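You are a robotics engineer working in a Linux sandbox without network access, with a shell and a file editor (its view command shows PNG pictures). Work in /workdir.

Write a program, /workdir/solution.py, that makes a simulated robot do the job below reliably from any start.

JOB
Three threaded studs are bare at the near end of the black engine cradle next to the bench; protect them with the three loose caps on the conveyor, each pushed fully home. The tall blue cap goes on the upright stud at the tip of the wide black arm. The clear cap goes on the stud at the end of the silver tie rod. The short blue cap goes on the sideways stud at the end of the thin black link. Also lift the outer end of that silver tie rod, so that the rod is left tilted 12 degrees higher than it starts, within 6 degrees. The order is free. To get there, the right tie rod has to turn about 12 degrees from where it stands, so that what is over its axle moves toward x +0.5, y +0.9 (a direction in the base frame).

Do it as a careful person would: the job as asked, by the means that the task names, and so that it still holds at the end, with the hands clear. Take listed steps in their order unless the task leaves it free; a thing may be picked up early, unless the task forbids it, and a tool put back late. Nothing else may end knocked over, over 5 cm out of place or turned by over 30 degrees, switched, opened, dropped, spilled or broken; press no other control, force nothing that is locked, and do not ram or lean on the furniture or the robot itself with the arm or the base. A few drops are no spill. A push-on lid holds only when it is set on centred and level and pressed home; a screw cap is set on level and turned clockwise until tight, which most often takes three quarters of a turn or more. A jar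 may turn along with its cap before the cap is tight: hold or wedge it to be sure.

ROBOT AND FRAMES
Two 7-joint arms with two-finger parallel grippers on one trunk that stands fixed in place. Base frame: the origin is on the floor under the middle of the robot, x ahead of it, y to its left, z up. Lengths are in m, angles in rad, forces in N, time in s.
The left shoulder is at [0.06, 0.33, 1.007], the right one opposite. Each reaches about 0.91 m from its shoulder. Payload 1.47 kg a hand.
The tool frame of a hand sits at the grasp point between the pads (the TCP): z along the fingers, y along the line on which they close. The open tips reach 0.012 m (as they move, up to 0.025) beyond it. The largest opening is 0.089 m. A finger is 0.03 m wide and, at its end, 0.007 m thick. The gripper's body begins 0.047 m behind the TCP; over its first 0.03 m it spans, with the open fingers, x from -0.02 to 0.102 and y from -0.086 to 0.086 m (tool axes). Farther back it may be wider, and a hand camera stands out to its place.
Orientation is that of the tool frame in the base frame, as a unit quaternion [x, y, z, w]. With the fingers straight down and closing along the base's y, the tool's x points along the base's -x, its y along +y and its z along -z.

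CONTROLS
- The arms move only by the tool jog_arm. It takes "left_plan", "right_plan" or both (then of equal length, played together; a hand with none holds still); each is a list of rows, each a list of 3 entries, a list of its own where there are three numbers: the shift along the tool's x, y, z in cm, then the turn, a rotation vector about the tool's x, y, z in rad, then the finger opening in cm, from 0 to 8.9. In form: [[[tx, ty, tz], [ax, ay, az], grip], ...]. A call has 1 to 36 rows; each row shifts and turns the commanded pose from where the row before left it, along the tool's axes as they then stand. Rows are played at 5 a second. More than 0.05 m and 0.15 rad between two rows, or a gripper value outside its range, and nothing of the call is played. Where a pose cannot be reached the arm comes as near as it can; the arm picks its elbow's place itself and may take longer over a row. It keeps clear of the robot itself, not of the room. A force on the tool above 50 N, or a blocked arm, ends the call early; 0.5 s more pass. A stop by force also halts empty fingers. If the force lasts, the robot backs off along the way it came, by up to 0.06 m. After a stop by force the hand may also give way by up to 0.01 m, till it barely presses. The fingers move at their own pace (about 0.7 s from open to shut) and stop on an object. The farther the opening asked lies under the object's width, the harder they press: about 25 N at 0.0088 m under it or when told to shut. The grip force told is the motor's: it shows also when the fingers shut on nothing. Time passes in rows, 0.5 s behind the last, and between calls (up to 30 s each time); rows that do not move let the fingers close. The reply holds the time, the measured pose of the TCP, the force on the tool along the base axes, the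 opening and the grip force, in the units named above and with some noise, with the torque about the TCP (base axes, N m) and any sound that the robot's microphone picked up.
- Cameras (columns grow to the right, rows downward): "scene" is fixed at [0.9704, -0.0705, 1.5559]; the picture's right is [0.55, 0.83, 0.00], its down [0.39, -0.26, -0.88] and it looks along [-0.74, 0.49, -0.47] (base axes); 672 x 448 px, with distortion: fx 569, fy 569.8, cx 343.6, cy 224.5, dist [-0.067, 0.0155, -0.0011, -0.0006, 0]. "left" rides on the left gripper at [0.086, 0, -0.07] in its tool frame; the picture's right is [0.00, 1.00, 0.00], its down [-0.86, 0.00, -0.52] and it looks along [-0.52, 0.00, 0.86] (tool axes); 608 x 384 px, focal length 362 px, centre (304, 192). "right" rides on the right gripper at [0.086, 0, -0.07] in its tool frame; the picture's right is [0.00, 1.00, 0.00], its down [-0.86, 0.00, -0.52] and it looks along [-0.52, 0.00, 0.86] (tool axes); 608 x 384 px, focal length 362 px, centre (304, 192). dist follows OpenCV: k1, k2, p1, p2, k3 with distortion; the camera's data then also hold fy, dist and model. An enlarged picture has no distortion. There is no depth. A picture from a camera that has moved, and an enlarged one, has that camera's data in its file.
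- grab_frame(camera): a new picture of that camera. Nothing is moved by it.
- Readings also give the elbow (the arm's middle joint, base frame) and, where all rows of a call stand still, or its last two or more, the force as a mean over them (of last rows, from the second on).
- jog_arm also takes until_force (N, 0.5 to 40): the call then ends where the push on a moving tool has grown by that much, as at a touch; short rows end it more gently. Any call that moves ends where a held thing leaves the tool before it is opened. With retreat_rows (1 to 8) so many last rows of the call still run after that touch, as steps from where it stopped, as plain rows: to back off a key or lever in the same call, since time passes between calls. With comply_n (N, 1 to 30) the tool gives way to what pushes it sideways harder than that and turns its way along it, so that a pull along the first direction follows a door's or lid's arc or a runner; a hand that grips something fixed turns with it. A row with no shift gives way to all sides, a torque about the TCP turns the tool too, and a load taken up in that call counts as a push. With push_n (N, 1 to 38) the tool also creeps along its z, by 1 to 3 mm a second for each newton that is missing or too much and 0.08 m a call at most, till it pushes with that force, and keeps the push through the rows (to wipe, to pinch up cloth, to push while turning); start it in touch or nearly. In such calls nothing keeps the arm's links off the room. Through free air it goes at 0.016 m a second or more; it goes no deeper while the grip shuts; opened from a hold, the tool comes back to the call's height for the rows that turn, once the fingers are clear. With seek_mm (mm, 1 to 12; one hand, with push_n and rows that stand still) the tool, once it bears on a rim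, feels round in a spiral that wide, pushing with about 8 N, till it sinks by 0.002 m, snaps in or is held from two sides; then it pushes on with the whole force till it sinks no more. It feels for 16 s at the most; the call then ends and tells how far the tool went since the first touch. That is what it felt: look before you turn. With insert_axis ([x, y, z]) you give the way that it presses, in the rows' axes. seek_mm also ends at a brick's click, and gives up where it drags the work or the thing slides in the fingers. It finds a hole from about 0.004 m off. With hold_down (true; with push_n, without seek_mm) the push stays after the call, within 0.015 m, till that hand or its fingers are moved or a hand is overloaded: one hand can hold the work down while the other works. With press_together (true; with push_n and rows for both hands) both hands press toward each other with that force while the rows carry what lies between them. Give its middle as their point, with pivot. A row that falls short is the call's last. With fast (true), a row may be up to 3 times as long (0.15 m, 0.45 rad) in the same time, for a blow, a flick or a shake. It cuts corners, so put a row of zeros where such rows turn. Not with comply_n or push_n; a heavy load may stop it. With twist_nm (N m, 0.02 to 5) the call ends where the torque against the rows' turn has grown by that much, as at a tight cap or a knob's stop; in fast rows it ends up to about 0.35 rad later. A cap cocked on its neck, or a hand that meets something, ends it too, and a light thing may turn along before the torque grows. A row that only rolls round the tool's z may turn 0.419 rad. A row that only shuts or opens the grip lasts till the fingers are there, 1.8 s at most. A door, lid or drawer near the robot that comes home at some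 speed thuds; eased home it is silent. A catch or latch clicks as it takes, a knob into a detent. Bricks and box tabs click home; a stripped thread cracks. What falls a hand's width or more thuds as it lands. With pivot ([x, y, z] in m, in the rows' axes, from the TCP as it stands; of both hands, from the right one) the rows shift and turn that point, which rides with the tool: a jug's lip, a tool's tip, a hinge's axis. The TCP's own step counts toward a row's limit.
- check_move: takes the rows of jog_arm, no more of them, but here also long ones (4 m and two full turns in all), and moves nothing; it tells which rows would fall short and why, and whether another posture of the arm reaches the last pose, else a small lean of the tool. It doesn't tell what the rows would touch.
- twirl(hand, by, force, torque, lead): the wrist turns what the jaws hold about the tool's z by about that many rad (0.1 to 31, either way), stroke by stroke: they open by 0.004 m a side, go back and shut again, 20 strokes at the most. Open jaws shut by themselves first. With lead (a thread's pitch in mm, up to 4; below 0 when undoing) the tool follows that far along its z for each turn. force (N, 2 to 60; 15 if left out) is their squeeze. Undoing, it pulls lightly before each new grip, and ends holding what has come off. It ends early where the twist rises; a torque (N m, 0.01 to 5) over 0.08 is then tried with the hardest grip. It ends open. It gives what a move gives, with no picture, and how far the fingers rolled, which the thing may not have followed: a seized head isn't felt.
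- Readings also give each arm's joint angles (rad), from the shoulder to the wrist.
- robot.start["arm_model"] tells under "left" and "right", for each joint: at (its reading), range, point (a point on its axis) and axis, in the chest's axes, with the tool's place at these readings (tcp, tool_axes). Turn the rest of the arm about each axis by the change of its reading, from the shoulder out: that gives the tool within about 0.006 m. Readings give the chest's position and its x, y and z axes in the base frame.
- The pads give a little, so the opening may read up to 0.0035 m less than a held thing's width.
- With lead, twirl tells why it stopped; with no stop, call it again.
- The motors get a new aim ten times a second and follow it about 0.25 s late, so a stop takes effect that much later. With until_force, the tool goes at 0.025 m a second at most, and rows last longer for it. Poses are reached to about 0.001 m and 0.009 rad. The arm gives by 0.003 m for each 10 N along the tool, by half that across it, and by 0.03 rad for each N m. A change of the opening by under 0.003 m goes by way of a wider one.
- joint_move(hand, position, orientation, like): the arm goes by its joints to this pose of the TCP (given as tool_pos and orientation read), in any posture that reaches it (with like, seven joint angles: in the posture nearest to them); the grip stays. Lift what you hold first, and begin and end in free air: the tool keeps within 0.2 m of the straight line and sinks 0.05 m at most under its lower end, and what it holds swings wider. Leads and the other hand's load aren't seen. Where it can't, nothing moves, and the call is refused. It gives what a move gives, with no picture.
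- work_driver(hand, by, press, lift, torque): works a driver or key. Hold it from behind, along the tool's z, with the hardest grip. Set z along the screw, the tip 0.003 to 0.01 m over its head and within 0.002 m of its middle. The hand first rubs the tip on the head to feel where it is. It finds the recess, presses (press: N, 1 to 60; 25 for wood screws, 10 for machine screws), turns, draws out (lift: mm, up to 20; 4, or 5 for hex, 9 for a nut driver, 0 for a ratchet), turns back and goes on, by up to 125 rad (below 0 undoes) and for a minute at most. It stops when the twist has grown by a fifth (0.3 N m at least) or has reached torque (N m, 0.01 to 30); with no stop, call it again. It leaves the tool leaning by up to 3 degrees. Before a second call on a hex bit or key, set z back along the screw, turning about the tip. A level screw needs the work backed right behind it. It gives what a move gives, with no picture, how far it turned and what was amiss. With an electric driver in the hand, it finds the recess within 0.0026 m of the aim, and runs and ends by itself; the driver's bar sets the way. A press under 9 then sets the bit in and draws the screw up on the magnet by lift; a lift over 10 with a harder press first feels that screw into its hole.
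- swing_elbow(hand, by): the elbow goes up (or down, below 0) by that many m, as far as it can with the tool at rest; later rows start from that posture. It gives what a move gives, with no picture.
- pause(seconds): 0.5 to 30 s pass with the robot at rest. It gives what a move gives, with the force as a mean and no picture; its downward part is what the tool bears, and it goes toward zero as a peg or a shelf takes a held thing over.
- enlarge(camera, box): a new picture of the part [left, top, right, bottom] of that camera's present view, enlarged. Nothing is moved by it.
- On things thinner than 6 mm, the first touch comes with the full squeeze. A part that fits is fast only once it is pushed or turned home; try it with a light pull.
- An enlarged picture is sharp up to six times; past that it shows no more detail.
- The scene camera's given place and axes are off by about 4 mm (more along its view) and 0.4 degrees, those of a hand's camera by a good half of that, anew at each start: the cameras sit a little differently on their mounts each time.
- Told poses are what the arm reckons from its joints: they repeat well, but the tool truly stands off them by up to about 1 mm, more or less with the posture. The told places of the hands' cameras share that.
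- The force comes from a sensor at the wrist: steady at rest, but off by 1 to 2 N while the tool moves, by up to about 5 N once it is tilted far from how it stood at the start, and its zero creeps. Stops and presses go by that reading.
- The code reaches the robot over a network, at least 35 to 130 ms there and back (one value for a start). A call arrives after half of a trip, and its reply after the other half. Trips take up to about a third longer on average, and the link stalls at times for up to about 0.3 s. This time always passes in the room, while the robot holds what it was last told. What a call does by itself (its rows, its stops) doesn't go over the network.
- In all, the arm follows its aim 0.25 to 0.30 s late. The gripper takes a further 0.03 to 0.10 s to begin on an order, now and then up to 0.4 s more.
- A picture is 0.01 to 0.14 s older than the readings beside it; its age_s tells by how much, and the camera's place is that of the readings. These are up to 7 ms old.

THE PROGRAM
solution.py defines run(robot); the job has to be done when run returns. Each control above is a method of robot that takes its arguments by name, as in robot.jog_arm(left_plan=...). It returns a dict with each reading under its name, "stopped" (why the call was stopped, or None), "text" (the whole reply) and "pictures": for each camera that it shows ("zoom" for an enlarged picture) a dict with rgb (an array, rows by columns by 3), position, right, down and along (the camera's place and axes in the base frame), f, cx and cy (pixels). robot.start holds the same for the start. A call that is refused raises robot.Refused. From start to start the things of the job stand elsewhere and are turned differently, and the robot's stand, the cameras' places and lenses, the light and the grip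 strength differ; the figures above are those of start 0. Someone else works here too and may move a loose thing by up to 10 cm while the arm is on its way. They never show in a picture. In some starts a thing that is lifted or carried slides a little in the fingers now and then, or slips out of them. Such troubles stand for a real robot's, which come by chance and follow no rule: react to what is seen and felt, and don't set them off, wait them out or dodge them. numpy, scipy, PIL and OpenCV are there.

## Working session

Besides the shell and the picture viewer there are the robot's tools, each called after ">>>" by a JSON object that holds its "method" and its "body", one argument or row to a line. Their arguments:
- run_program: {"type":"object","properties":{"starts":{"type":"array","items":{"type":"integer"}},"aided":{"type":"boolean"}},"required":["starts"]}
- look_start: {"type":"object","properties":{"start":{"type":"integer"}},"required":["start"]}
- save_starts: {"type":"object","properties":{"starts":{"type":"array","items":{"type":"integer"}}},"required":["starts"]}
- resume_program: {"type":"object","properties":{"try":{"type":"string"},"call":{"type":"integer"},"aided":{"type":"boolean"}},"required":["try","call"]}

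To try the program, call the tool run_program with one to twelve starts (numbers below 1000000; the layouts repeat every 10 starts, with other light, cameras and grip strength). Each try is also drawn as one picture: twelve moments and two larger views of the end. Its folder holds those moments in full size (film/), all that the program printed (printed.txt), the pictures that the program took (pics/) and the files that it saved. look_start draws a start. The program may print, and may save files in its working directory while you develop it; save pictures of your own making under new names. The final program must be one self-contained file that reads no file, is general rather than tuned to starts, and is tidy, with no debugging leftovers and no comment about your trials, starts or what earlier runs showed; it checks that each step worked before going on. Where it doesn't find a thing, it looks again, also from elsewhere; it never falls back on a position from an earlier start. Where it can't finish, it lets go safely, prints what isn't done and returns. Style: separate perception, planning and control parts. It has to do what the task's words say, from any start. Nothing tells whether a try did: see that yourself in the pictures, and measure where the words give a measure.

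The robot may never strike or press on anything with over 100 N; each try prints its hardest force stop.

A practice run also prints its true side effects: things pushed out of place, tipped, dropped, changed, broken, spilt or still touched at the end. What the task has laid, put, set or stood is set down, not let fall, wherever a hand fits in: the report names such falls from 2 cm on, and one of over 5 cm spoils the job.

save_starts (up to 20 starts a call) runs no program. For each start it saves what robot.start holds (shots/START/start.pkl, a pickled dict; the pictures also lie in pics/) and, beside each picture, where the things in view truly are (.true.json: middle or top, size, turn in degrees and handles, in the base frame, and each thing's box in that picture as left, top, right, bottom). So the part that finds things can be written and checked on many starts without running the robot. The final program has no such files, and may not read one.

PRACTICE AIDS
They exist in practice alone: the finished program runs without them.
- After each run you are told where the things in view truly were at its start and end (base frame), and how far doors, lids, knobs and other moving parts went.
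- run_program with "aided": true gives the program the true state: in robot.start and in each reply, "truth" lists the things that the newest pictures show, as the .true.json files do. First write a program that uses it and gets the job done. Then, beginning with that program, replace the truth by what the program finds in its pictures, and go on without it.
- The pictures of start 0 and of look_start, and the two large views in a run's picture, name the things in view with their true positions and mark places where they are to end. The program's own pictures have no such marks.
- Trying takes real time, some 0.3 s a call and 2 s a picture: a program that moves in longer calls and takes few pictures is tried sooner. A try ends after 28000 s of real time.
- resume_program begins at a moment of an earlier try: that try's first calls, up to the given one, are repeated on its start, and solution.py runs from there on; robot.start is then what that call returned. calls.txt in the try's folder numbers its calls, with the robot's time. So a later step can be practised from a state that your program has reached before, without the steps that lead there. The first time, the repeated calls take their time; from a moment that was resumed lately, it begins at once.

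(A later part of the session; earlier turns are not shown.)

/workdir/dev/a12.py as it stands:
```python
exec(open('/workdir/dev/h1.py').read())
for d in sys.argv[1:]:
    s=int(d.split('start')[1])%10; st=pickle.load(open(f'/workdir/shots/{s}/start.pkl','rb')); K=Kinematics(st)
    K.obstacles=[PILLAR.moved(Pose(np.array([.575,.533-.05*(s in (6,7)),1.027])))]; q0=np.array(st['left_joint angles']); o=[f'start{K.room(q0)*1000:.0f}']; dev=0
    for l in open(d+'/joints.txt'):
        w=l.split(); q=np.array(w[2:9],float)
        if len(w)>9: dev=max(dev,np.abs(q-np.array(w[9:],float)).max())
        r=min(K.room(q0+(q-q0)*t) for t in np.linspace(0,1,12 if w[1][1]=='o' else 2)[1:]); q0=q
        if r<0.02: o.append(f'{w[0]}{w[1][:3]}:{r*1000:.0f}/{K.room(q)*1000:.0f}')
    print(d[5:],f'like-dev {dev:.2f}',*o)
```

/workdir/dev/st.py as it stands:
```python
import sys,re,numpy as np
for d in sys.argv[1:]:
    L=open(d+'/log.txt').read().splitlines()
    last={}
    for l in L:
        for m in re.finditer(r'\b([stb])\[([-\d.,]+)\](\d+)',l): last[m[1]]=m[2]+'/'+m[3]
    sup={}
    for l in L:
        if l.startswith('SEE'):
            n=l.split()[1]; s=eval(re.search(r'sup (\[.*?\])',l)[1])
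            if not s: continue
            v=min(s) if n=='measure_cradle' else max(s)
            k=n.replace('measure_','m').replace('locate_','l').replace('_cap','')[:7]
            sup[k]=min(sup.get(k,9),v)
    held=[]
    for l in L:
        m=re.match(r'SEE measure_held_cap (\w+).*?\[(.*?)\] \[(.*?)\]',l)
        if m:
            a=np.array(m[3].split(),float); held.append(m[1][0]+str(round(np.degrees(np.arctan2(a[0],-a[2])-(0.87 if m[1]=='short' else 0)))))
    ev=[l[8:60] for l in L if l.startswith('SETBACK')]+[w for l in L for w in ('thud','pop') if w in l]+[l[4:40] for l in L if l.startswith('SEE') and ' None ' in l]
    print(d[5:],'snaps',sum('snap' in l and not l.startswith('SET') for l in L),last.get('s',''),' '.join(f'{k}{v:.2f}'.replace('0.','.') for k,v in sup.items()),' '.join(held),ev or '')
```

>>> {"method": "run_program", "body": {
  "starts": [120,121,126,127,128,129,136,137],
  "aided": true
}}

```text
start 120: the program ran to its end; ended at 300 s after 176 calls; force stops 0; side effects: none; picture: runs/025_start120/film.png
truly, at the start (base frame, m): right ball joint stud middle [0.575, 0.533, 1.043], turned to -0.0 degrees (shut -180.0, open 180.0); right tie rod stud middle [0.411, 0.598, 0.954], turned to 0.0 degrees (shut -180.0, open 180.0); right link stud middle [0.278, 0.683, 0.989], turned to 0.0 degrees (shut -180.0, open 180.0); right tie rod middle [0.443, 0.674, 0.98], turned to -0.1 degrees (shut 0.0, open 20.0); right stabiliser link middle [0.398, 0.704, 1.046], turned to -0.0 degrees (shut 0.0, open 70.0); right control arm middle [0.564, 0.725, 1.018], turned to -0.1 degrees (shut 0.0, open 14.0)
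truly, at the end (base frame, m): right ball joint stud middle [0.575, 0.533, 1.043], turned to -0.0 degrees (shut -180.0, open 180.0); right tie rod stud middle [0.4, 0.581, 1.001], turned to -0.0 degrees (shut -180.0, open 180.0); right link stud middle [0.278, 0.683, 0.989], turned to 0.0 degrees (shut -180.0, open 180.0); right tie rod middle [0.434, 0.659, 1.009], turned to 11.7 degrees (shut 0.0, open 20.0); tie rod cap middle [0.397, 0.567, 1.02], turned -22.0 degrees; ball joint cap middle [0.575, 0.533, 1.066], turned -96.0 degrees
truly, parts that move: right ball joint stud turns from -180 (shut) to 180 (open) degrees: -0 at the start, -0 to -0 on the way, -0 at the end; right tie rod stud turns from -180 (shut) to 180 (open) degrees: 0 at the start, 0 to 0 on the way, -0 at the end; right link stud turns from -180 (shut) to 180 (open) degrees: 0 at the start, 0 to 0 on the way, 0 at the end; right tie rod turns from 0 (shut) to 20 (open) degrees: -0.1 at the start, -0.2 to 12.7 on the way, 11.7 at the end; right stabiliser link turns from 0 (shut) to 70 (open) degrees: -0 at the start, -0 to 0.1 on the way, 0 at the end; right control arm turns from 0 (shut) to 14 (open) degrees: -0.1 at the start, -0.1 to -0.1 on the way, -0.1 at the end
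done: three caps are home, and the tie rod is 12.0 degrees higher

start 121: the program ran to its end; ended at 288 s after 170 calls; force stops 0; side effects: none; picture: runs/025_start121/film.png
truly, at the start (base frame, m): right ball joint stud middle [0.575, 0.533, 1.043], turned to -0.0 degrees (shut -180.0, open 180.0); right tie rod stud middle [0.411, 0.598, 0.954], turned to 0.0 degrees (shut -180.0, open 180.0); right link stud middle [0.278, 0.683, 0.989], turned to 0.0 degrees (shut -180.0, open 180.0); right tie rod middle [0.443, 0.674, 0.98], turned to -0.1 degrees (shut 0.0, open 20.0); right stabiliser link middle [0.398, 0.704, 1.046], turned to -0.0 degrees (shut 0.0, open 70.0); flange nut middle [0.433, 1.045, 1.14], turned -90.0 degrees; right control arm middle [0.564, 0.725, 1.018], turned to -0.1 degrees (shut 0.0, open 14.0)
truly, at the end (base frame, m): right tie rod stud middle [0.402, 0.58, 1.002], turned to -0.0 degrees (shut -180.0, open 180.0); right link stud middle [0.278, 0.683, 0.989], turned to -0.0 degrees (shut -180.0, open 180.0); right tie rod middle [0.435, 0.658, 1.01], turned to 11.9 degrees (shut 0.0, open 20.0); tie rod cap middle [0.398, 0.567, 1.021], turned -22.0 degrees; ball joint cap middle [0.575, 0.533, 1.066], turned -90.0 degrees
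truly, parts that move: right ball joint stud turns from -180 (shut) to 180 (open) degrees: -0 at the start, -0 to -0 on the way, -0 at the end; right tie rod stud turns from -180 (shut) to 180 (open) degrees: 0 at the start, 0 to 0 on the way, -0 at the end; right link stud turns from -180 (shut) to 180 (open) degrees: 0 at the start, 0 to 0 on the way, -0 at the end; right tie rod turns from 0 (shut) to 20 (open) degrees: -0.1 at the start, -0.2 to 12.8 on the way, 11.9 at the end; right stabiliser link turns from 0 (shut) to 70 (open) degrees: -0 at the start, -0 to 0.1 on the way, 0 at the end; right control arm turns from 0 (shut) to 14 (open) degrees: -0.1 at the start, -0.1 to -0.1 on the way, -0.1 at the end
done: three caps are home, and the tie rod is 12.2 degrees higher

start 126: the program ran to its end; ended at 302 s after 182 calls; force stops 0; side effects: none; picture: runs/025_start126/film.png
truly, at the start (base frame, m): right ball joint stud middle [0.575, 0.483, 1.043], turned to -0.0 degrees (shut -180.0, open 180.0); right tie rod stud middle [0.411, 0.548, 0.954], turned to 0.0 degrees (shut -180.0, open 180.0); right link stud middle [0.278, 0.633, 0.989], turned to 0.0 degrees (shut -180.0, open 180.0); right tie rod middle [0.443, 0.624, 0.98], turned to -0.1 degrees (shut 0.0, open 20.0); right stabiliser link middle [0.398, 0.654, 1.046], turned to -0.0 degrees (shut 0.0, open 70.0)
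truly, at the end (base frame, m): right tie rod stud middle [0.4, 0.53, 1.003], turned to -0.0 degrees (shut -180.0, open 180.0); right link stud middle [0.278, 0.633, 0.989], turned to -0.0 degrees (shut -180.0, open 180.0); right tie rod middle [0.434, 0.608, 1.011], turned to 12.3 degrees (shut 0.0, open 20.0); tie rod cap middle [0.397, 0.517, 1.023], turned -33.0 degrees; ball joint cap middle [0.575, 0.483, 1.066], turned -112.0 degrees
truly, parts that move: right ball joint stud turns from -180 (shut) to 180 (open) degrees: -0 at the start, -0 to -0 on the way, -0 at the end; right tie rod stud turns from -180 (shut) to 180 (open) degrees: 0 at the start, 0 to 0 on the way, -0 at the end; right link stud turns from -180 (shut) to 180 (open) degrees: 0 at the start, 0 to 0 on the way, -0 at the end; right tie rod turns from 0 (shut) to 20 (open) degrees: -0.1 at the start, -0.2 to 13 on the way, 12.3 at the end; right stabiliser link turns from 0 (shut) to 70 (open) degrees: -0 at the start, -0 to -0 on the way, -0 at the end; right control arm turns from 0 (shut) to 14 (open) degrees: -0.1 at the start, -0.1 to -0.1 on the way, -0.1 at the end
done: three caps are home, and the tie rod is 12.6 degrees higher

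start 127: the program ran to its end; ended at 294 s after 182 calls; force stops 0; side effects: none; picture: runs/025_start127/film.png
truly, at the start (base frame, m): right ball joint stud middle [0.575, 0.483, 1.043], turned to -0.0 degrees (shut -180.0, open 180.0); right tie rod stud middle [0.411, 0.548, 0.954], turned to 0.0 degrees (shut -180.0, open 180.0); right link stud middle [0.278, 0.633, 0.989], turned to 0.0 degrees (shut -180.0, open 180.0); right tie rod middle [0.443, 0.624, 0.98], turned to -0.1 degrees (shut 0.0, open 20.0)
truly, at the end (base frame, m): right tie rod stud middle [0.4, 0.53, 1.003], turned to -0.0 degrees (shut -180.0, open 180.0); right link stud middle [0.278, 0.633, 0.989], turned to 0.0 degrees (shut -180.0, open 180.0); right tie rod middle [0.434, 0.608, 1.011], turned to 12.2 degrees (shut 0.0, open 20.0); tie rod cap middle [0.397, 0.517, 1.022], turned -22.0 degrees; ball joint cap middle [0.575, 0.483, 1.066], turned -90.0 degrees
truly, parts that move: right ball joint stud turns from -180 (shut) to 180 (open) degrees: -0 at the start, -0 to -0 on the way, 0 at the end; right tie rod stud turns from -180 (shut) to 180 (open) degrees: 0 at the start, 0 to 0 on the way, -0 at the end; right link stud turns from -180 (shut) to 180 (open) degrees: 0 at the start, 0 to 0 on the way, 0 at the end; right tie rod turns from 0 (shut) to 20 (open) degrees: -0.1 at the start, -0.2 to 13 on the way, 12.2 at the end; right stabiliser link turns from 0 (shut) to 70 (open) degrees: -0 at the start, -0 to -0 on the way, -0 at the end; right control arm turns from 0 (shut) to 14 (open) degrees: -0.1 at the start, -0.1 to -0.1 on the way, -0.1 at the end
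done: three caps are home, and the tie rod is 12.5 degrees higher

start 128: the program ran to its end; ended at 316 s after 183 calls; force stops 0; side effects: none; picture: runs/025_start128/film.png
truly, at the start (base frame, m): right ball joint stud middle [0.575, 0.533, 1.043], turned to -0.0 degrees (shut -180.0, open 180.0); right tie rod stud middle [0.411, 0.598, 0.954], turned to 0.0 degrees (shut -180.0, open 180.0); right link stud middle [0.278, 0.683, 0.989], turned to 0.0 degrees (shut -180.0, open 180.0); right tie rod middle [0.443, 0.674, 0.98], turned to -0.1 degrees (shut 0.0, open 20.0); right stabiliser link middle [0.398, 0.704, 1.046], turned to -0.0 degrees (shut 0.0, open 70.0); right control arm middle [0.564, 0.725, 1.018], turned to -0.1 degrees (shut 0.0, open 14.0)
truly, at the end (base frame, m): right tie rod stud middle [0.4, 0.581, 1.002], turned to -0.0 degrees (shut -180.0, open 180.0); right link stud middle [0.278, 0.683, 0.989], turned to 0.0 degrees (shut -180.0, open 180.0); right tie rod middle [0.434, 0.659, 1.01], turned to 11.9 degrees (shut 0.0, open 20.0); tie rod cap middle [0.397, 0.567, 1.021], turned -22.0 degrees; ball joint cap middle [0.575, 0.533, 1.066], turned -90.0 degrees
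truly, parts that move: right ball joint stud turns from -180 (shut) to 180 (open) degrees: -0 at the start, -0 to -0 on the way, -0 at the end; right tie rod stud turns from -180 (shut) to 180 (open) degrees: 0 at the start, 0 to 0 on the way, -0 at the end; right link stud turns from -180 (shut) to 180 (open) degrees: 0 at the start, 0 to 0 on the way, 0 at the end; right tie rod turns from 0 (shut) to 20 (open) degrees: -0.1 at the start, -0.2 to 12.9 on the way, 11.9 at the end; right stabiliser link turns from 0 (shut) to 70 (open) degrees: -0 at the start, -0 to -0 on the way, -0 at the end; right control arm turns from 0 (shut) to 14 (open) degrees: -0.1 at the start, -0.1 to -0.1 on the way, -0.1 at the end
done: three caps are home, and the tie rod is 12.2 degrees higher

start 129: the program ran to its end; ended at 297 s after 173 calls; force stops 0; side effects: none; picture: runs/025_start129/film.png
truly, at the start (base frame, m): right ball joint stud middle [0.575, 0.533, 1.043], turned to -0.0 degrees (shut -180.0, open 180.0); right tie rod stud middle [0.411, 0.598, 0.954], turned to 0.0 degrees (shut -180.0, open 180.0); right link stud middle [0.278, 0.683, 0.989], turned to 0.0 degrees (shut -180.0, open 180.0); right tie rod middle [0.443, 0.674, 0.98], turned to -0.1 degrees (shut 0.0, open 20.0); right stabiliser link middle [0.398, 0.704, 1.046], turned to -0.0 degrees (shut 0.0, open 70.0)
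truly, at the end (base frame, m): right tie rod stud middle [0.401, 0.579, 1.003], turned to -0.0 degrees (shut -180.0, open 180.0); right link stud middle [0.278, 0.683, 0.989], turned to -0.0 degrees (shut -180.0, open 180.0); right tie rod middle [0.435, 0.658, 1.011], turned to 12.3 degrees (shut 0.0, open 20.0); tie rod cap middle [0.398, 0.566, 1.023], turned -18.0 degrees; ball joint cap middle [0.575, 0.533, 1.066], turned -90.0 degrees
truly, parts that move: right ball joint stud turns from -180 (shut) to 180 (open) degrees: -0 at the start, -0 to -0 on the way, 0 at the end; right tie rod stud turns from -180 (shut) to 180 (open) degrees: 0 at the start, 0 to 0 on the way, -0 at the end; right link stud turns from -180 (shut) to 180 (open) degrees: 0 at the start, 0 to 0 on the way, -0 at the end; right tie rod turns from 0 (shut) to 20 (open) degrees: -0.1 at the start, -0.2 to 12.9 on the way, 12.3 at the end; right stabiliser link turns from 0 (shut) to 70 (open) degrees: -0 at the start, -0 to -0 on the way, -0 at the end; right control arm turns from 0 (shut) to 14 (open) degrees: -0.1 at the start, -0.1 to -0.1 on the way, -0.1 at the end
done: three caps are home, and the tie rod is 12.6 degrees higher

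start 136: the program ran to its end; ended at 290 s after 179 calls; force stops 0; side effects: none; picture: runs/025_start136/film.png
truly, at the start (base frame, m): right ball joint stud middle [0.575, 0.483, 1.043], turned to -0.0 degrees (shut -180.0, open 180.0); right tie rod stud middle [0.411, 0.548, 0.954], turned to 0.0 degrees (shut -180.0, open 180.0); right link stud middle [0.278, 0.633, 0.989], turned to 0.0 degrees (shut -180.0, open 180.0); right tie rod middle [0.443, 0.624, 0.98], turned to -0.1 degrees (shut 0.0, open 20.0); sheet clip lever middle [-0.003, 0.624, 1.341], turned to -0.0 degrees (shut 0.0, open 20.0); right stabiliser link middle [0.398, 0.654, 1.046], turned to -0.0 degrees (shut 0.0, open 70.0); right control arm middle [0.564, 0.675, 1.018], turned to -0.1 degrees (shut 0.0, open 14.0)
truly, at the end (base frame, m): right tie rod stud middle [0.402, 0.53, 1.002], turned to -0.0 degrees (shut -180.0, open 180.0); right link stud middle [0.278, 0.633, 0.989], turned to 0.0 degrees (shut -180.0, open 180.0); right tie rod middle [0.435, 0.608, 1.01], turned to 12.0 degrees (shut 0.0, open 20.0); tie rod cap middle [0.398, 0.516, 1.022], turned -23.0 degrees; ball joint cap middle [0.575, 0.483, 1.066], turned -90.0 degrees
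truly, parts that move: right ball joint stud turns from -180 (shut) to 180 (open) degrees: -0 at the start, -0 to -0 on the way, 0 at the end; right tie rod stud turns from -180 (shut) to 180 (open) degrees: 0 at the start, 0 to 0 on the way, -0 at the end; right link stud turns from -180 (shut) to 180 (open) degrees: 0 at the start, 0 to 0 on the way, 0 at the end; right tie rod turns from 0 (shut) to 20 (open) degrees: -0.1 at the start, -0.2 to 12.7 on the way, 12 at the end; sheet clip lever turns from 0 (shut) to 20 (open) degrees: -0 at the start, -0 to -0 on the way, -0 at the end; right stabiliser link turns from 0 (shut) to 70 (open) degrees: -0 at the start, -0 to -0 on the way, 0 at the end; right control arm turns from 0 (shut) to 14 (open) degrees: -0.1 at the start, -0.1 to -0.1 on the way, -0.1 at the end
done: three caps are home, and the tie rod is 12.4 degrees higher

start 137: the program ran to its end; ended at 313 s after 188 calls; force stops 0; side effects: none; picture: runs/025_start137/film.png
truly, at the start (base frame, m): right ball joint stud middle [0.575, 0.483, 1.043], turned to -0.0 degrees (shut -180.0, open 180.0); right tie rod stud middle [0.411, 0.548, 0.954], turned to 0.0 degrees (shut -180.0, open 180.0); right link stud middle [0.278, 0.633, 0.989], turned to 0.0 degrees (shut -180.0, open 180.0); right tie rod middle [0.443, 0.624, 0.98], turned to -0.1 degrees (shut 0.0, open 20.0); right stabiliser link middle [0.398, 0.654, 1.046], turned to -0.0 degrees (shut 0.0, open 70.0); flange nut middle [0.433, 0.995, 1.14], turned -90.0 degrees; right control arm middle [0.564, 0.675, 1.018], turned to -0.1 degrees (shut 0.0, open 14.0)
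truly, at the end (base frame, m): right tie rod stud middle [0.4, 0.53, 1.002], turned to -0.0 degrees (shut -180.0, open 180.0); right link stud middle [0.278, 0.633, 0.989], turned to -0.0 degrees (shut -180.0, open 180.0); right tie rod middle [0.434, 0.609, 1.01], turned to 12.0 degrees (shut 0.0, open 20.0); tie rod cap middle [0.397, 0.517, 1.021], turned -28.0 degrees; ball joint cap middle [0.575, 0.483, 1.066], turned -68.0 degrees
truly, parts that move: right ball joint stud turns from -180 (shut) to 180 (open) degrees: -0 at the start, -0 to -0 on the way, 0 at the end; right tie rod stud turns from -180 (shut) to 180 (open) degrees: 0 at the start, 0 to 0 on the way, -0 at the end; right link stud turns from -180 (shut) to 180 (open) degrees: 0 at the start, 0 to 0 on the way, -0 at the end; right tie rod turns from 0 (shut) to 20 (open) degrees: -0.1 at the start, -0.2 to 12.9 on the way, 12 at the end; right stabiliser link turns from 0 (shut) to 70 (open) degrees: -0 at the start, -0 to 0.1 on the way, 0 at the end; right control arm turns from 0 (shut) to 14 (open) degrees: -0.1 at the start, -0.1 to -0.1 on the way, -0.1 at the end
done: three caps are home, and the tie rod is 12.2 degrees higher
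```

```bash
cd /workdir; sed -i 's/r<0.03/r<0.02/' dev/a12.py; python dev/a12.py runs/025_*; python dev/st.py runs/025_* | cut -c1-300; cp solution.py dev/sol_025.py
```

```text
025_start120 like-dev 0.33 start26
025_start121 like-dev 0.21 start114
025_start126 like-dev 0.36 start88 44joi:20/38 51joi:20/45 93jog:17/17 94jog:16/16 95jog:16/16 96jog:15/15 97jog:15/15 98jog:15/15 99joi:17/38
025_start127 like-dev 0.34 start140 52joi:20/44 92jog:16/16 93jog:15/15 94jog:15/15 95jog:15/16 96jog:16/16 97jog:15/15 98joi:17/37
025_start128 like-dev 0.23 start19
025_start129 like-dev 0.19 start-5 2joi:4/83
025_start136 like-dev 0.37 start88 45joi:20/40 92jog:18/18 93jog:17/17 94jog:17/17 95jog:17/17 96jog:17/17 97jog:16/16 98joi:18/37
025_start137 like-dev 0.28 start140 44joi:17/32 51joi:19/45 89jog:19/19 90jog:19/19 91jog:16/16 92jog:15/15 93jog:15/15 94jog:15/15 95jog:15/15 96jog:15/15 97joi:17/36
025_start120 snaps 3 0.277,0.672,0.987/99 lcradle.63 mcradle.79 lstandi.75 confirm.87 mheld.78 mrod.75 lcap_on.76 t0 t0 c0 c0 s0 s1 s1 
025_start121 snaps 3 0.277,0.672,0.987/99 lcradle.62 mcradle.74 lstandi.63 confirm.89 mheld.78 mrod.72 lcap_on.68 t-1 t-1 c0 c0 s0 s1 
025_start126 snaps 3 0.278,0.622,0.987/99 lcradle.63 mcradle.76 lstandi.71 confirm.88 mheld.77 mrod.73 lcap_on.71 t0 t0 t0 c0 c0 s0 s-1 s-1 
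025_start127 snaps 3 0.278,0.622,0.987/99 lcradle.59 mcradle.78 lstandi.70 confirm.89 mheld.78 mrod.73 lcap_on.71 t0 t-1 c0 c0 s1 s1 s2 
025_start128 snaps 3 0.277,0.672,0.987/99 lcradle.65 mcradle.78 lstandi.74 confirm.87 mheld.79 mrod.74 lcap_on.72 t0 t-1 c-1 c-1 s0 s1 s1 
025_start129 snaps 3 0.278,0.672,0.987/99 lcradle.60 mcradle.79 lstandi.71 confirm.89 mheld.84 mrod.77 lcap_on.77 t0 t-1 c0 c0 s0 s-1 s-1 
025_start136 snaps 3 0.278,0.622,0.987/99 lcradle.60 mcradle.78 lstandi.76 confirm.87 mheld.80 mrod.76 lcap_on.74 t0 t-1 c0 c0 s0 s1 s0 
025_start137 snaps 3 0.278,0.622,0.987/99 lcradle.64 mcradle.82 lstandi.76 confirm.86 mheld.75 mrod.78 lcap_on.76 t0 t-1 c-1 c0 s0 s0 s1 
```

```bash
cd /workdir; ls; ls dev; cat dev/build.sh; wc -l dev/p?.py; cat dev/p0.py dev/p1.py
```

```text
dev
pics
runs
shots
solution.py
start0
Q.json
a1.py
a10.py
a11.py
a12.py
a13.py
a2.py
a3.py
a4.py
a5.py
a6.py
a7.py
a8.py
a9.py
brief.sh
build.sh
dbg.py
dv.py
e1.py
e2.py
e3.py
e4.py
e5.py
e6.py
e7.py
g1.py
g2.py
g3.py
g4.py
g5.py
g6.py
h1.py
h2.py
h3.py
kin.py
lib.py
log.txt
mk.sh
mont.py
ov.py
p0.py
p1.py
p2.py
p3.py
p4.py
p5.py
p6.py
shapes_try.py
sol_013.py
sol_019.py
sol_024x.py
sol_025.py
st.py
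t1.py
x1.py
x2.py
x3.py
x4.py
x5.py
x6.py
x6a.py
#!/bin/bash
cd /workdir/dev; cat p0.py p1.py p2.py p3.py p4.py p5.py p6.py "$@" > /workdir/solution.py; python -c "import ast;ast.parse(open('/workdir/solution.py').read())"
  229 dev/p0.py
   94 dev/p1.py
  290 dev/p2.py
  200 dev/p3.py
  184 dev/p4.py
  195 dev/p5.py
  328 dev/p6.py
 1520 total
"""Cap the three bare studs of the engine cradle and raise the end of its tie rod.

The left hand does the work; the right one is moved out of its way.

    models       shapes and dimensions of the caps, the cradle's near end and the hand
    perception   fits the models' outlines to pictures of the left hand's camera
    planning     chooses views, grasps and paths that the arm reaches and that are clear
    control      guarded moves, picking, pushing on and lifting
    the job      the order of the steps, with their checks and second tries

Lengths are in m and places in the base frame, unless a comment says otherwise.
"""

import itertools
from contextlib import suppress
from dataclasses import dataclass, field, replace
from types import SimpleNamespace

import cv2
import numpy as np
from scipy.spatial.distance import cdist
from scipy.spatial.transform import Rotation

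MM = 0.001
UP = np.array([0.0, 0.0, 1.0])


# ======================================================================================
# Geometry
# ======================================================================================

def unit(v):
    v = np.asarray(v, float)
    return v / np.linalg.norm(v, axis=-1, keepdims=True)


def across(v, axis):
    """The part of v that is at right angles to the unit vector axis."""
    return v - np.multiply.outer(v @ axis, axis)


def rotation(rotvec):
    return cv2.Rodrigues(np.asarray(rotvec, float))[0]


def rotvec(matrix):
    return Rotation.from_matrix(matrix).as_rotvec()


def angle_between(a, b):
    return np.arctan2(np.linalg.norm(np.cross(a, b)), a @ b)


def direction(azimuth, elevation=0.0):
    return np.array([np.cos(azimuth) * np.cos(elevation), np.sin(azimuth) * np.cos(elevation),
                     np.sin(elevation)])


def frame(z, x_hint):
    """Axes (as columns) with the given z, and x as near to the hint as it can be."""
    z = unit(z)
    x = unit(across(np.asarray(x_hint, float), z))
    return np.column_stack([x, np.cross(z, x), z])


def grid(low, high, step):
    """The points of a regular grid between two corners."""
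    ticks = [np.arange(a, b + step / 2, step) for a, b in zip(low, high)]
    return np.stack(np.meshgrid(*ticks, indexing="ij"), -1).reshape(-1, 3)


@dataclass(frozen=True, eq=False)
class Pose:
    """A rigid placement: origin p and axes R (columns)."""
    p: np.ndarray = field(default_factory=lambda: np.zeros(3))
    R: np.ndarray = field(default_factory=lambda: np.eye(3))

    @staticmethod
    def turn(point, turn_vector):
        """The rotation by turn_vector about a point."""
        R = rotation(turn_vector)
        return Pose(point - R @ point, R)

    def __matmul__(self, other):
        return Pose(self.p + self.R @ other.p, self.R @ other.R)

    def apply(self, points):
        return points @ self.R.T + self.p

    def inverse(self):
        return Pose(-self.R.T @ self.p, self.R.T)

    def shifted(self, shift):
        return Pose(self.p + shift, self.R)


class Shape:
    """A solid of revolution, from its (height, radius) corners in mm.

    rims are the circles that show as edges from every side; blind is the range of
    heights whose outline is of no use because it runs into another part.
    """

    def __init__(self, corners, rims=(), blind=(0, 0)):
        self.corners = np.array(corners, float) * MM
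        self.rims = np.array(rims, float).reshape(-1, 2) * MM
        self.blind = np.array(blind, float) * MM
        self.length = self.corners[-1, 0]
        self.middle = (self.corners[0, 0] + self.length) / 2
        self.width = self.corners[:, 1].max()

    def radius(self, height):
        return np.interp(height, *self.corners.T, left=0.0, right=0.0)


@dataclass(frozen=True, eq=False)
class Solid:
    """A shape at a place: height 0 lies at origin, and heights grow along axis."""
    shape: Shape
    origin: np.ndarray
    axis: np.ndarray

    def at(self, height):
        return self.origin + np.multiply.outer(height, self.axis)

    @property
    def centre(self):
        return self.at(self.shape.middle)

    @property
    def tip(self):
        return self.at(self.shape.length)

    def moved(self, pose):
        return replace(self, origin=pose.apply(self.origin), axis=pose.R @ self.axis)

    def shifted(self, shift):
        return replace(self, origin=self.origin + shift)

    def surface(self):
        """Points spread over the solid's side."""
        heights = np.linspace(self.shape.corners[0, 0], self.shape.length, 12)
        axes = frame(self.axis, np.eye(3)[np.argmin(np.abs(self.axis))])
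        ring = np.array([axes @ direction(a) for a in np.arange(16) * np.pi / 8])
        return (self.at(heights)[:, None] + self.shape.radius(heights)[:, None, None] * ring).reshape(-1, 3)

    def hides(self, points, eye):
        """Which of the points lie behind this solid, seen from the eye."""
        rays = unit(eye - points)
        reach = np.clip(((self.centre - points) * rays).sum(1), 0.0, None)
        span = self.shape.length - self.shape.middle + self.shape.width
        steps = np.clip(reach[:, None] + np.linspace(-span, span, 48), MM, None)
        local = points[:, None] + rays[:, None] * steps[..., None] - self.origin
        height = local @ self.axis
        radial = np.sqrt(np.clip((local ** 2).sum(-1) - height ** 2, 0.0, None))
        return (radial < self.shape.radius(height) - 0.3 * MM).any(1)

    def outline(self, eye, spacing):
        """Points on the edges that are seen from the eye, with their tangents."""
        to_eye = eye - self.origin
        eye_height, eye_radius = to_eye @ self.axis, np.linalg.norm(across(to_eye, self.axis)) + 1e-9
        near = across(to_eye, self.axis) / eye_radius
        side = np.cross(self.axis, near)
        corners = self.shape.corners
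        closed = np.vstack([[corners[0, 0], 0.0], corners, [corners[-1, 0], 0.0]])
        points, tangents = [], []

        def ring(angles):
            return np.outer(np.cos(angles), near) + np.outer(np.sin(angles), side)

        def faces_eye(a, b, angles):
            dh, dr = b - a
            return dh * (eye_radius * np.cos(angles) - a[1]) > dr * (eye_height - a[0])

        def circle(radius):
            count = max(6, int(2 * np.pi * radius / spacing))
            return (np.arange(count) + 0.5) * 2 * np.pi / count

        def add_arc(height, radius, angles):
            points.append(self.at(height) + radius * ring(angles))
            tangents.append(ring(angles + np.pi / 2))

        for (h0, r0), (h1, r1) in zip(corners[:-1], corners[1:]):
            if h1 - h0 < MM:
                continue
            slope = (r1 - r0) / (h1 - h0)
            cosine = (r0 + slope * (eye_height - h0)) / eye_radius
            if abs(cosine) >= 1:
                continue
            count = max(1, round(np.hypot(h1 - h0, r1 - r0) / spacing))
            heights = h0 + (np.arange(count) + 0.5) / count * (h1 - h0)
            for outward in ring(np.arccos(cosine) * np.array([1.0, -1.0])):
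                points.append(self.at(heights) + np.outer(r0 + slope * (heights - h0), outward))
                tangents.append(np.tile(unit(self.axis + slope * outward), (count, 1)))
        for before, corner, after in zip(closed[:-2], closed[1:-1], closed[2:]):
            if not (np.abs(self.shape.rims - corner).sum(1) < 1e-6).any():
                angles = circle(corner[1])
                add_arc(*corner, angles[faces_eye(before, corner, angles) != faces_eye(corner, after, angles)])
        for height, radius in self.shape.rims:
            add_arc(height, radius, circle(radius))

        points, tangents = np.vstack(points), np.vstack(tangents)
        height = (points - self.origin) @ self.axis
        keep = ~self.hides(points, eye) & ~((height > self.shape.blind[0]) & (height < self.shape.blind[1]))
        return points[keep], tangents[keep]


@dataclass(frozen=True, eq=False)
class Block:
    """A box between two corners, in the axes of a pose."""
    low: np.ndarray
    high: np.ndarray
    pose: Pose = field(default_factory=Pose)

    def moved(self, pose):
        return replace(self, pose=pose @ self.pose)

    def distance(self, points):
        local = self.pose.inverse().apply(points)
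        return np.linalg.norm(local - np.clip(local, self.low, self.high), axis=-1)

    def hides(self, points, eye):
        """Which of the points lie behind this block, seen from the eye."""
        start, ends = (self.pose.inverse().apply(p) for p in (eye, points))
        crossings = (np.array([self.low, self.high]) - start)[:, None] / (ends - start + 1e-12)
        entry, leave = crossings.min(0).max(1), crossings.max(0).min(1)
        return (entry < np.minimum(leave, 1)) & (leave > 0)


# ======================================================================================
# Models
# ======================================================================================

def stud_shape(boot, taper, thread, housing=()):
    """A joint's stud. Height 0 is where the mouth of its cap lies when the cap is home."""
    length, radius = thread
    corners = [*housing, *boot, (boot[-1][0], taper[0]), (taper[1], taper[2]), (taper[1], radius), thread]
    return Shape(corners, rims=[(boot[-1][0], taper[0]), (length, radius)], blind=(0, 0) if housing else (-1, 1))


def cap_shape(body, flange, hole):
    """A cap, from its mouth at height 0 to the flange round the hole in its top."""
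    return Shape([*body, (body[-1][0], flange[1]), flange], rims=[body[0], flange, (flange[0], hole)])


def part(shape, origin, axis):
    return Solid(shape, np.array(origin) * MM, unit(axis))


# The cradle's own frame: the origin is the seat of the upright stud, z is up.
STUDS = {
    "arm": part(stud_shape([(0, 14.1), (4.4, 14.6), (14.3, 12.9), (20.4, 7.6)], (6.6, 33.8, 5.3), (70, 4.6)),
                (0, 0, 0), UP),
    "rod": part(stud_shape([(-2.6, 13.9), (6, 14.8), (13.6, 13), (21, 7.3)], (7, 34.6, 4.6), (54.5, 4.6),
                           housing=[(-19.2, 17.6), (-18.3, 18.5), (-2.6, 18.5)]),
                (-161.1, 74.8, -81.9), (-0.209, -0.694, 0.689)),
    "link": part(stud_shape([(-0.5, 14.1), (5.6, 14.7), (14.2, 12.5), (20.2, 7.4)], (7.1, 34, 4.4), (57.6, 4.4),
                            housing=[(-16.3, 10), (-9, 14.2), (-0.5, 14.2)]),
                 (-295.5, 163.6, -36.4), (-0.077, -0.985, -0.151)),
}
ROD = part(Shape([(20, 8.75), (120, 8.75)], blind=(0, 30)), (-159.5, 81.3, -87.6), (0.350, 0.791, 0.502))
LINK = part(Shape([(15, 9.4), (60, 6.9), (60, 5.2), (200, 5.2)], blind=(0, 20)),
            (-295.4, 170.6, -34.5), (0.907, 0.004, 0.420))
ROD_HINGE = np.array([-70, 262, 50]) * MM
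ROD_HINGE_AXIS = unit([-0.88, 0.48, 0.0])       # a positive turn lifts the outer end
PALLET = (np.array([-290, -80, -250]) * MM, np.array([60, 100, -205]) * MM)   # corners of its near end
PILLAR = Block(np.array([-0.575, 0.015, -1.1]), np.array([-0.525, 0.115, 1.5]))
FREE_HEIGHT = 0.17                              # from here up the hand passes over the near end


@dataclass(frozen=True, eq=False)
class Cap:
    """A cap, its stud, and how the hand may hold it by the flange."""
    name: str
    shape: Shape
    blue: bool
    stud: str
    grips: tuple        # the best first: the tool's lean away from the camera's side, and the top's z in the tool
    camera_side: tuple  # where the camera has room at the stud, in the cradle's axes

    @property
    def holds(self):
        """For each grip, how the cap is meant to lie in the tool's frame."""
        for lean, depth in self.grips:
            axis = np.array([np.sin(lean), 0.0, -np.cos(lean)])
            yield Solid(self.shape, depth * UP - axis * self.shape.length, axis)


TALL = Cap("tall blue cap", cap_shape([(0, 20.1), (27.5, 19), (34.3, 16.7), (42.7, 10.2), (74.3, 10)], (78, 11.9), 4.5),
           blue=True, stud="arm", grips=((0.0, -5 * MM), (0.4, 0.0)), camera_side=(1, 0, 0))
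CLEAR = Cap("clear cap", cap_shape([(0, 21.2), (24.8, 20), (31.8, 17), (41, 10.5), (68.1, 10.2)], (72, 12.4), 5),
            blue=False, stud="rod", grips=((0.0, -5 * MM),), camera_side=(0.48, 0.88, 1))
SHORT = Cap("short blue cap", cap_shape([(0, 19.4), (16.9, 18), (22, 15), (29, 9.5), (45.3, 9.5)], (48, 11.3), 4.4),
            blue=True, stud="link", grips=((0.87, 13 * MM),), camera_side=(0, 0, -1))
CAPS = (TALL, CLEAR, SHORT)

CAMERA_IN_TOOL = Pose(np.array([0.086, 0.0, -0.07]), frame([-0.518, 0.0, 0.8555], [0.0, 1.0, 0.0]))
FOREARM_SHARES = (0.0, 0.35, 0.6, 1.0)      # places from the elbow to the wrist,
FOREARM_OFFSETS = (0.075, 0.075, 0.0, 0.0)  # and how far the forearm stands out along the elbow's axis there
FOREARM_RADIUS = 0.055
WIDE_OPEN = 0.089
PICK_OPENING = 0.05


def finger_blocks(opening):
    """The two fingers in the tool's frame. Their tips draw back as they open."""
    reach = 0.0246 - 0.0126 * (opening / WIDE_OPEN) ** 2
    blocks = []
    for front, back, thickness in [(0, 12, 7), (12, 30, 12), (30, 45, 20), (45, 75, 34)]:
        for side in (1, -1):
            inner, outer = side * opening / 2, side * (opening / 2 + thickness * MM)
            blocks.append(Block(np.array([-0.015, min(inner, outer), reach - back * MM]),
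                                np.array([0.015, max(inner, outer), reach - front * MM])))
    return blocks


def hand_blocks(opening):
    """The fingers, the gripper's body with its camera, and the wrist, in the tool's frame."""
    return [*finger_blocks(opening),
            Block(np.array([-0.02, -0.086, -0.077]), np.array([0.102, 0.086, -0.047])),
            Block(np.array([-0.05, -0.086, -0.25]), np.array([0.11, 0.086, -0.077]))]
```

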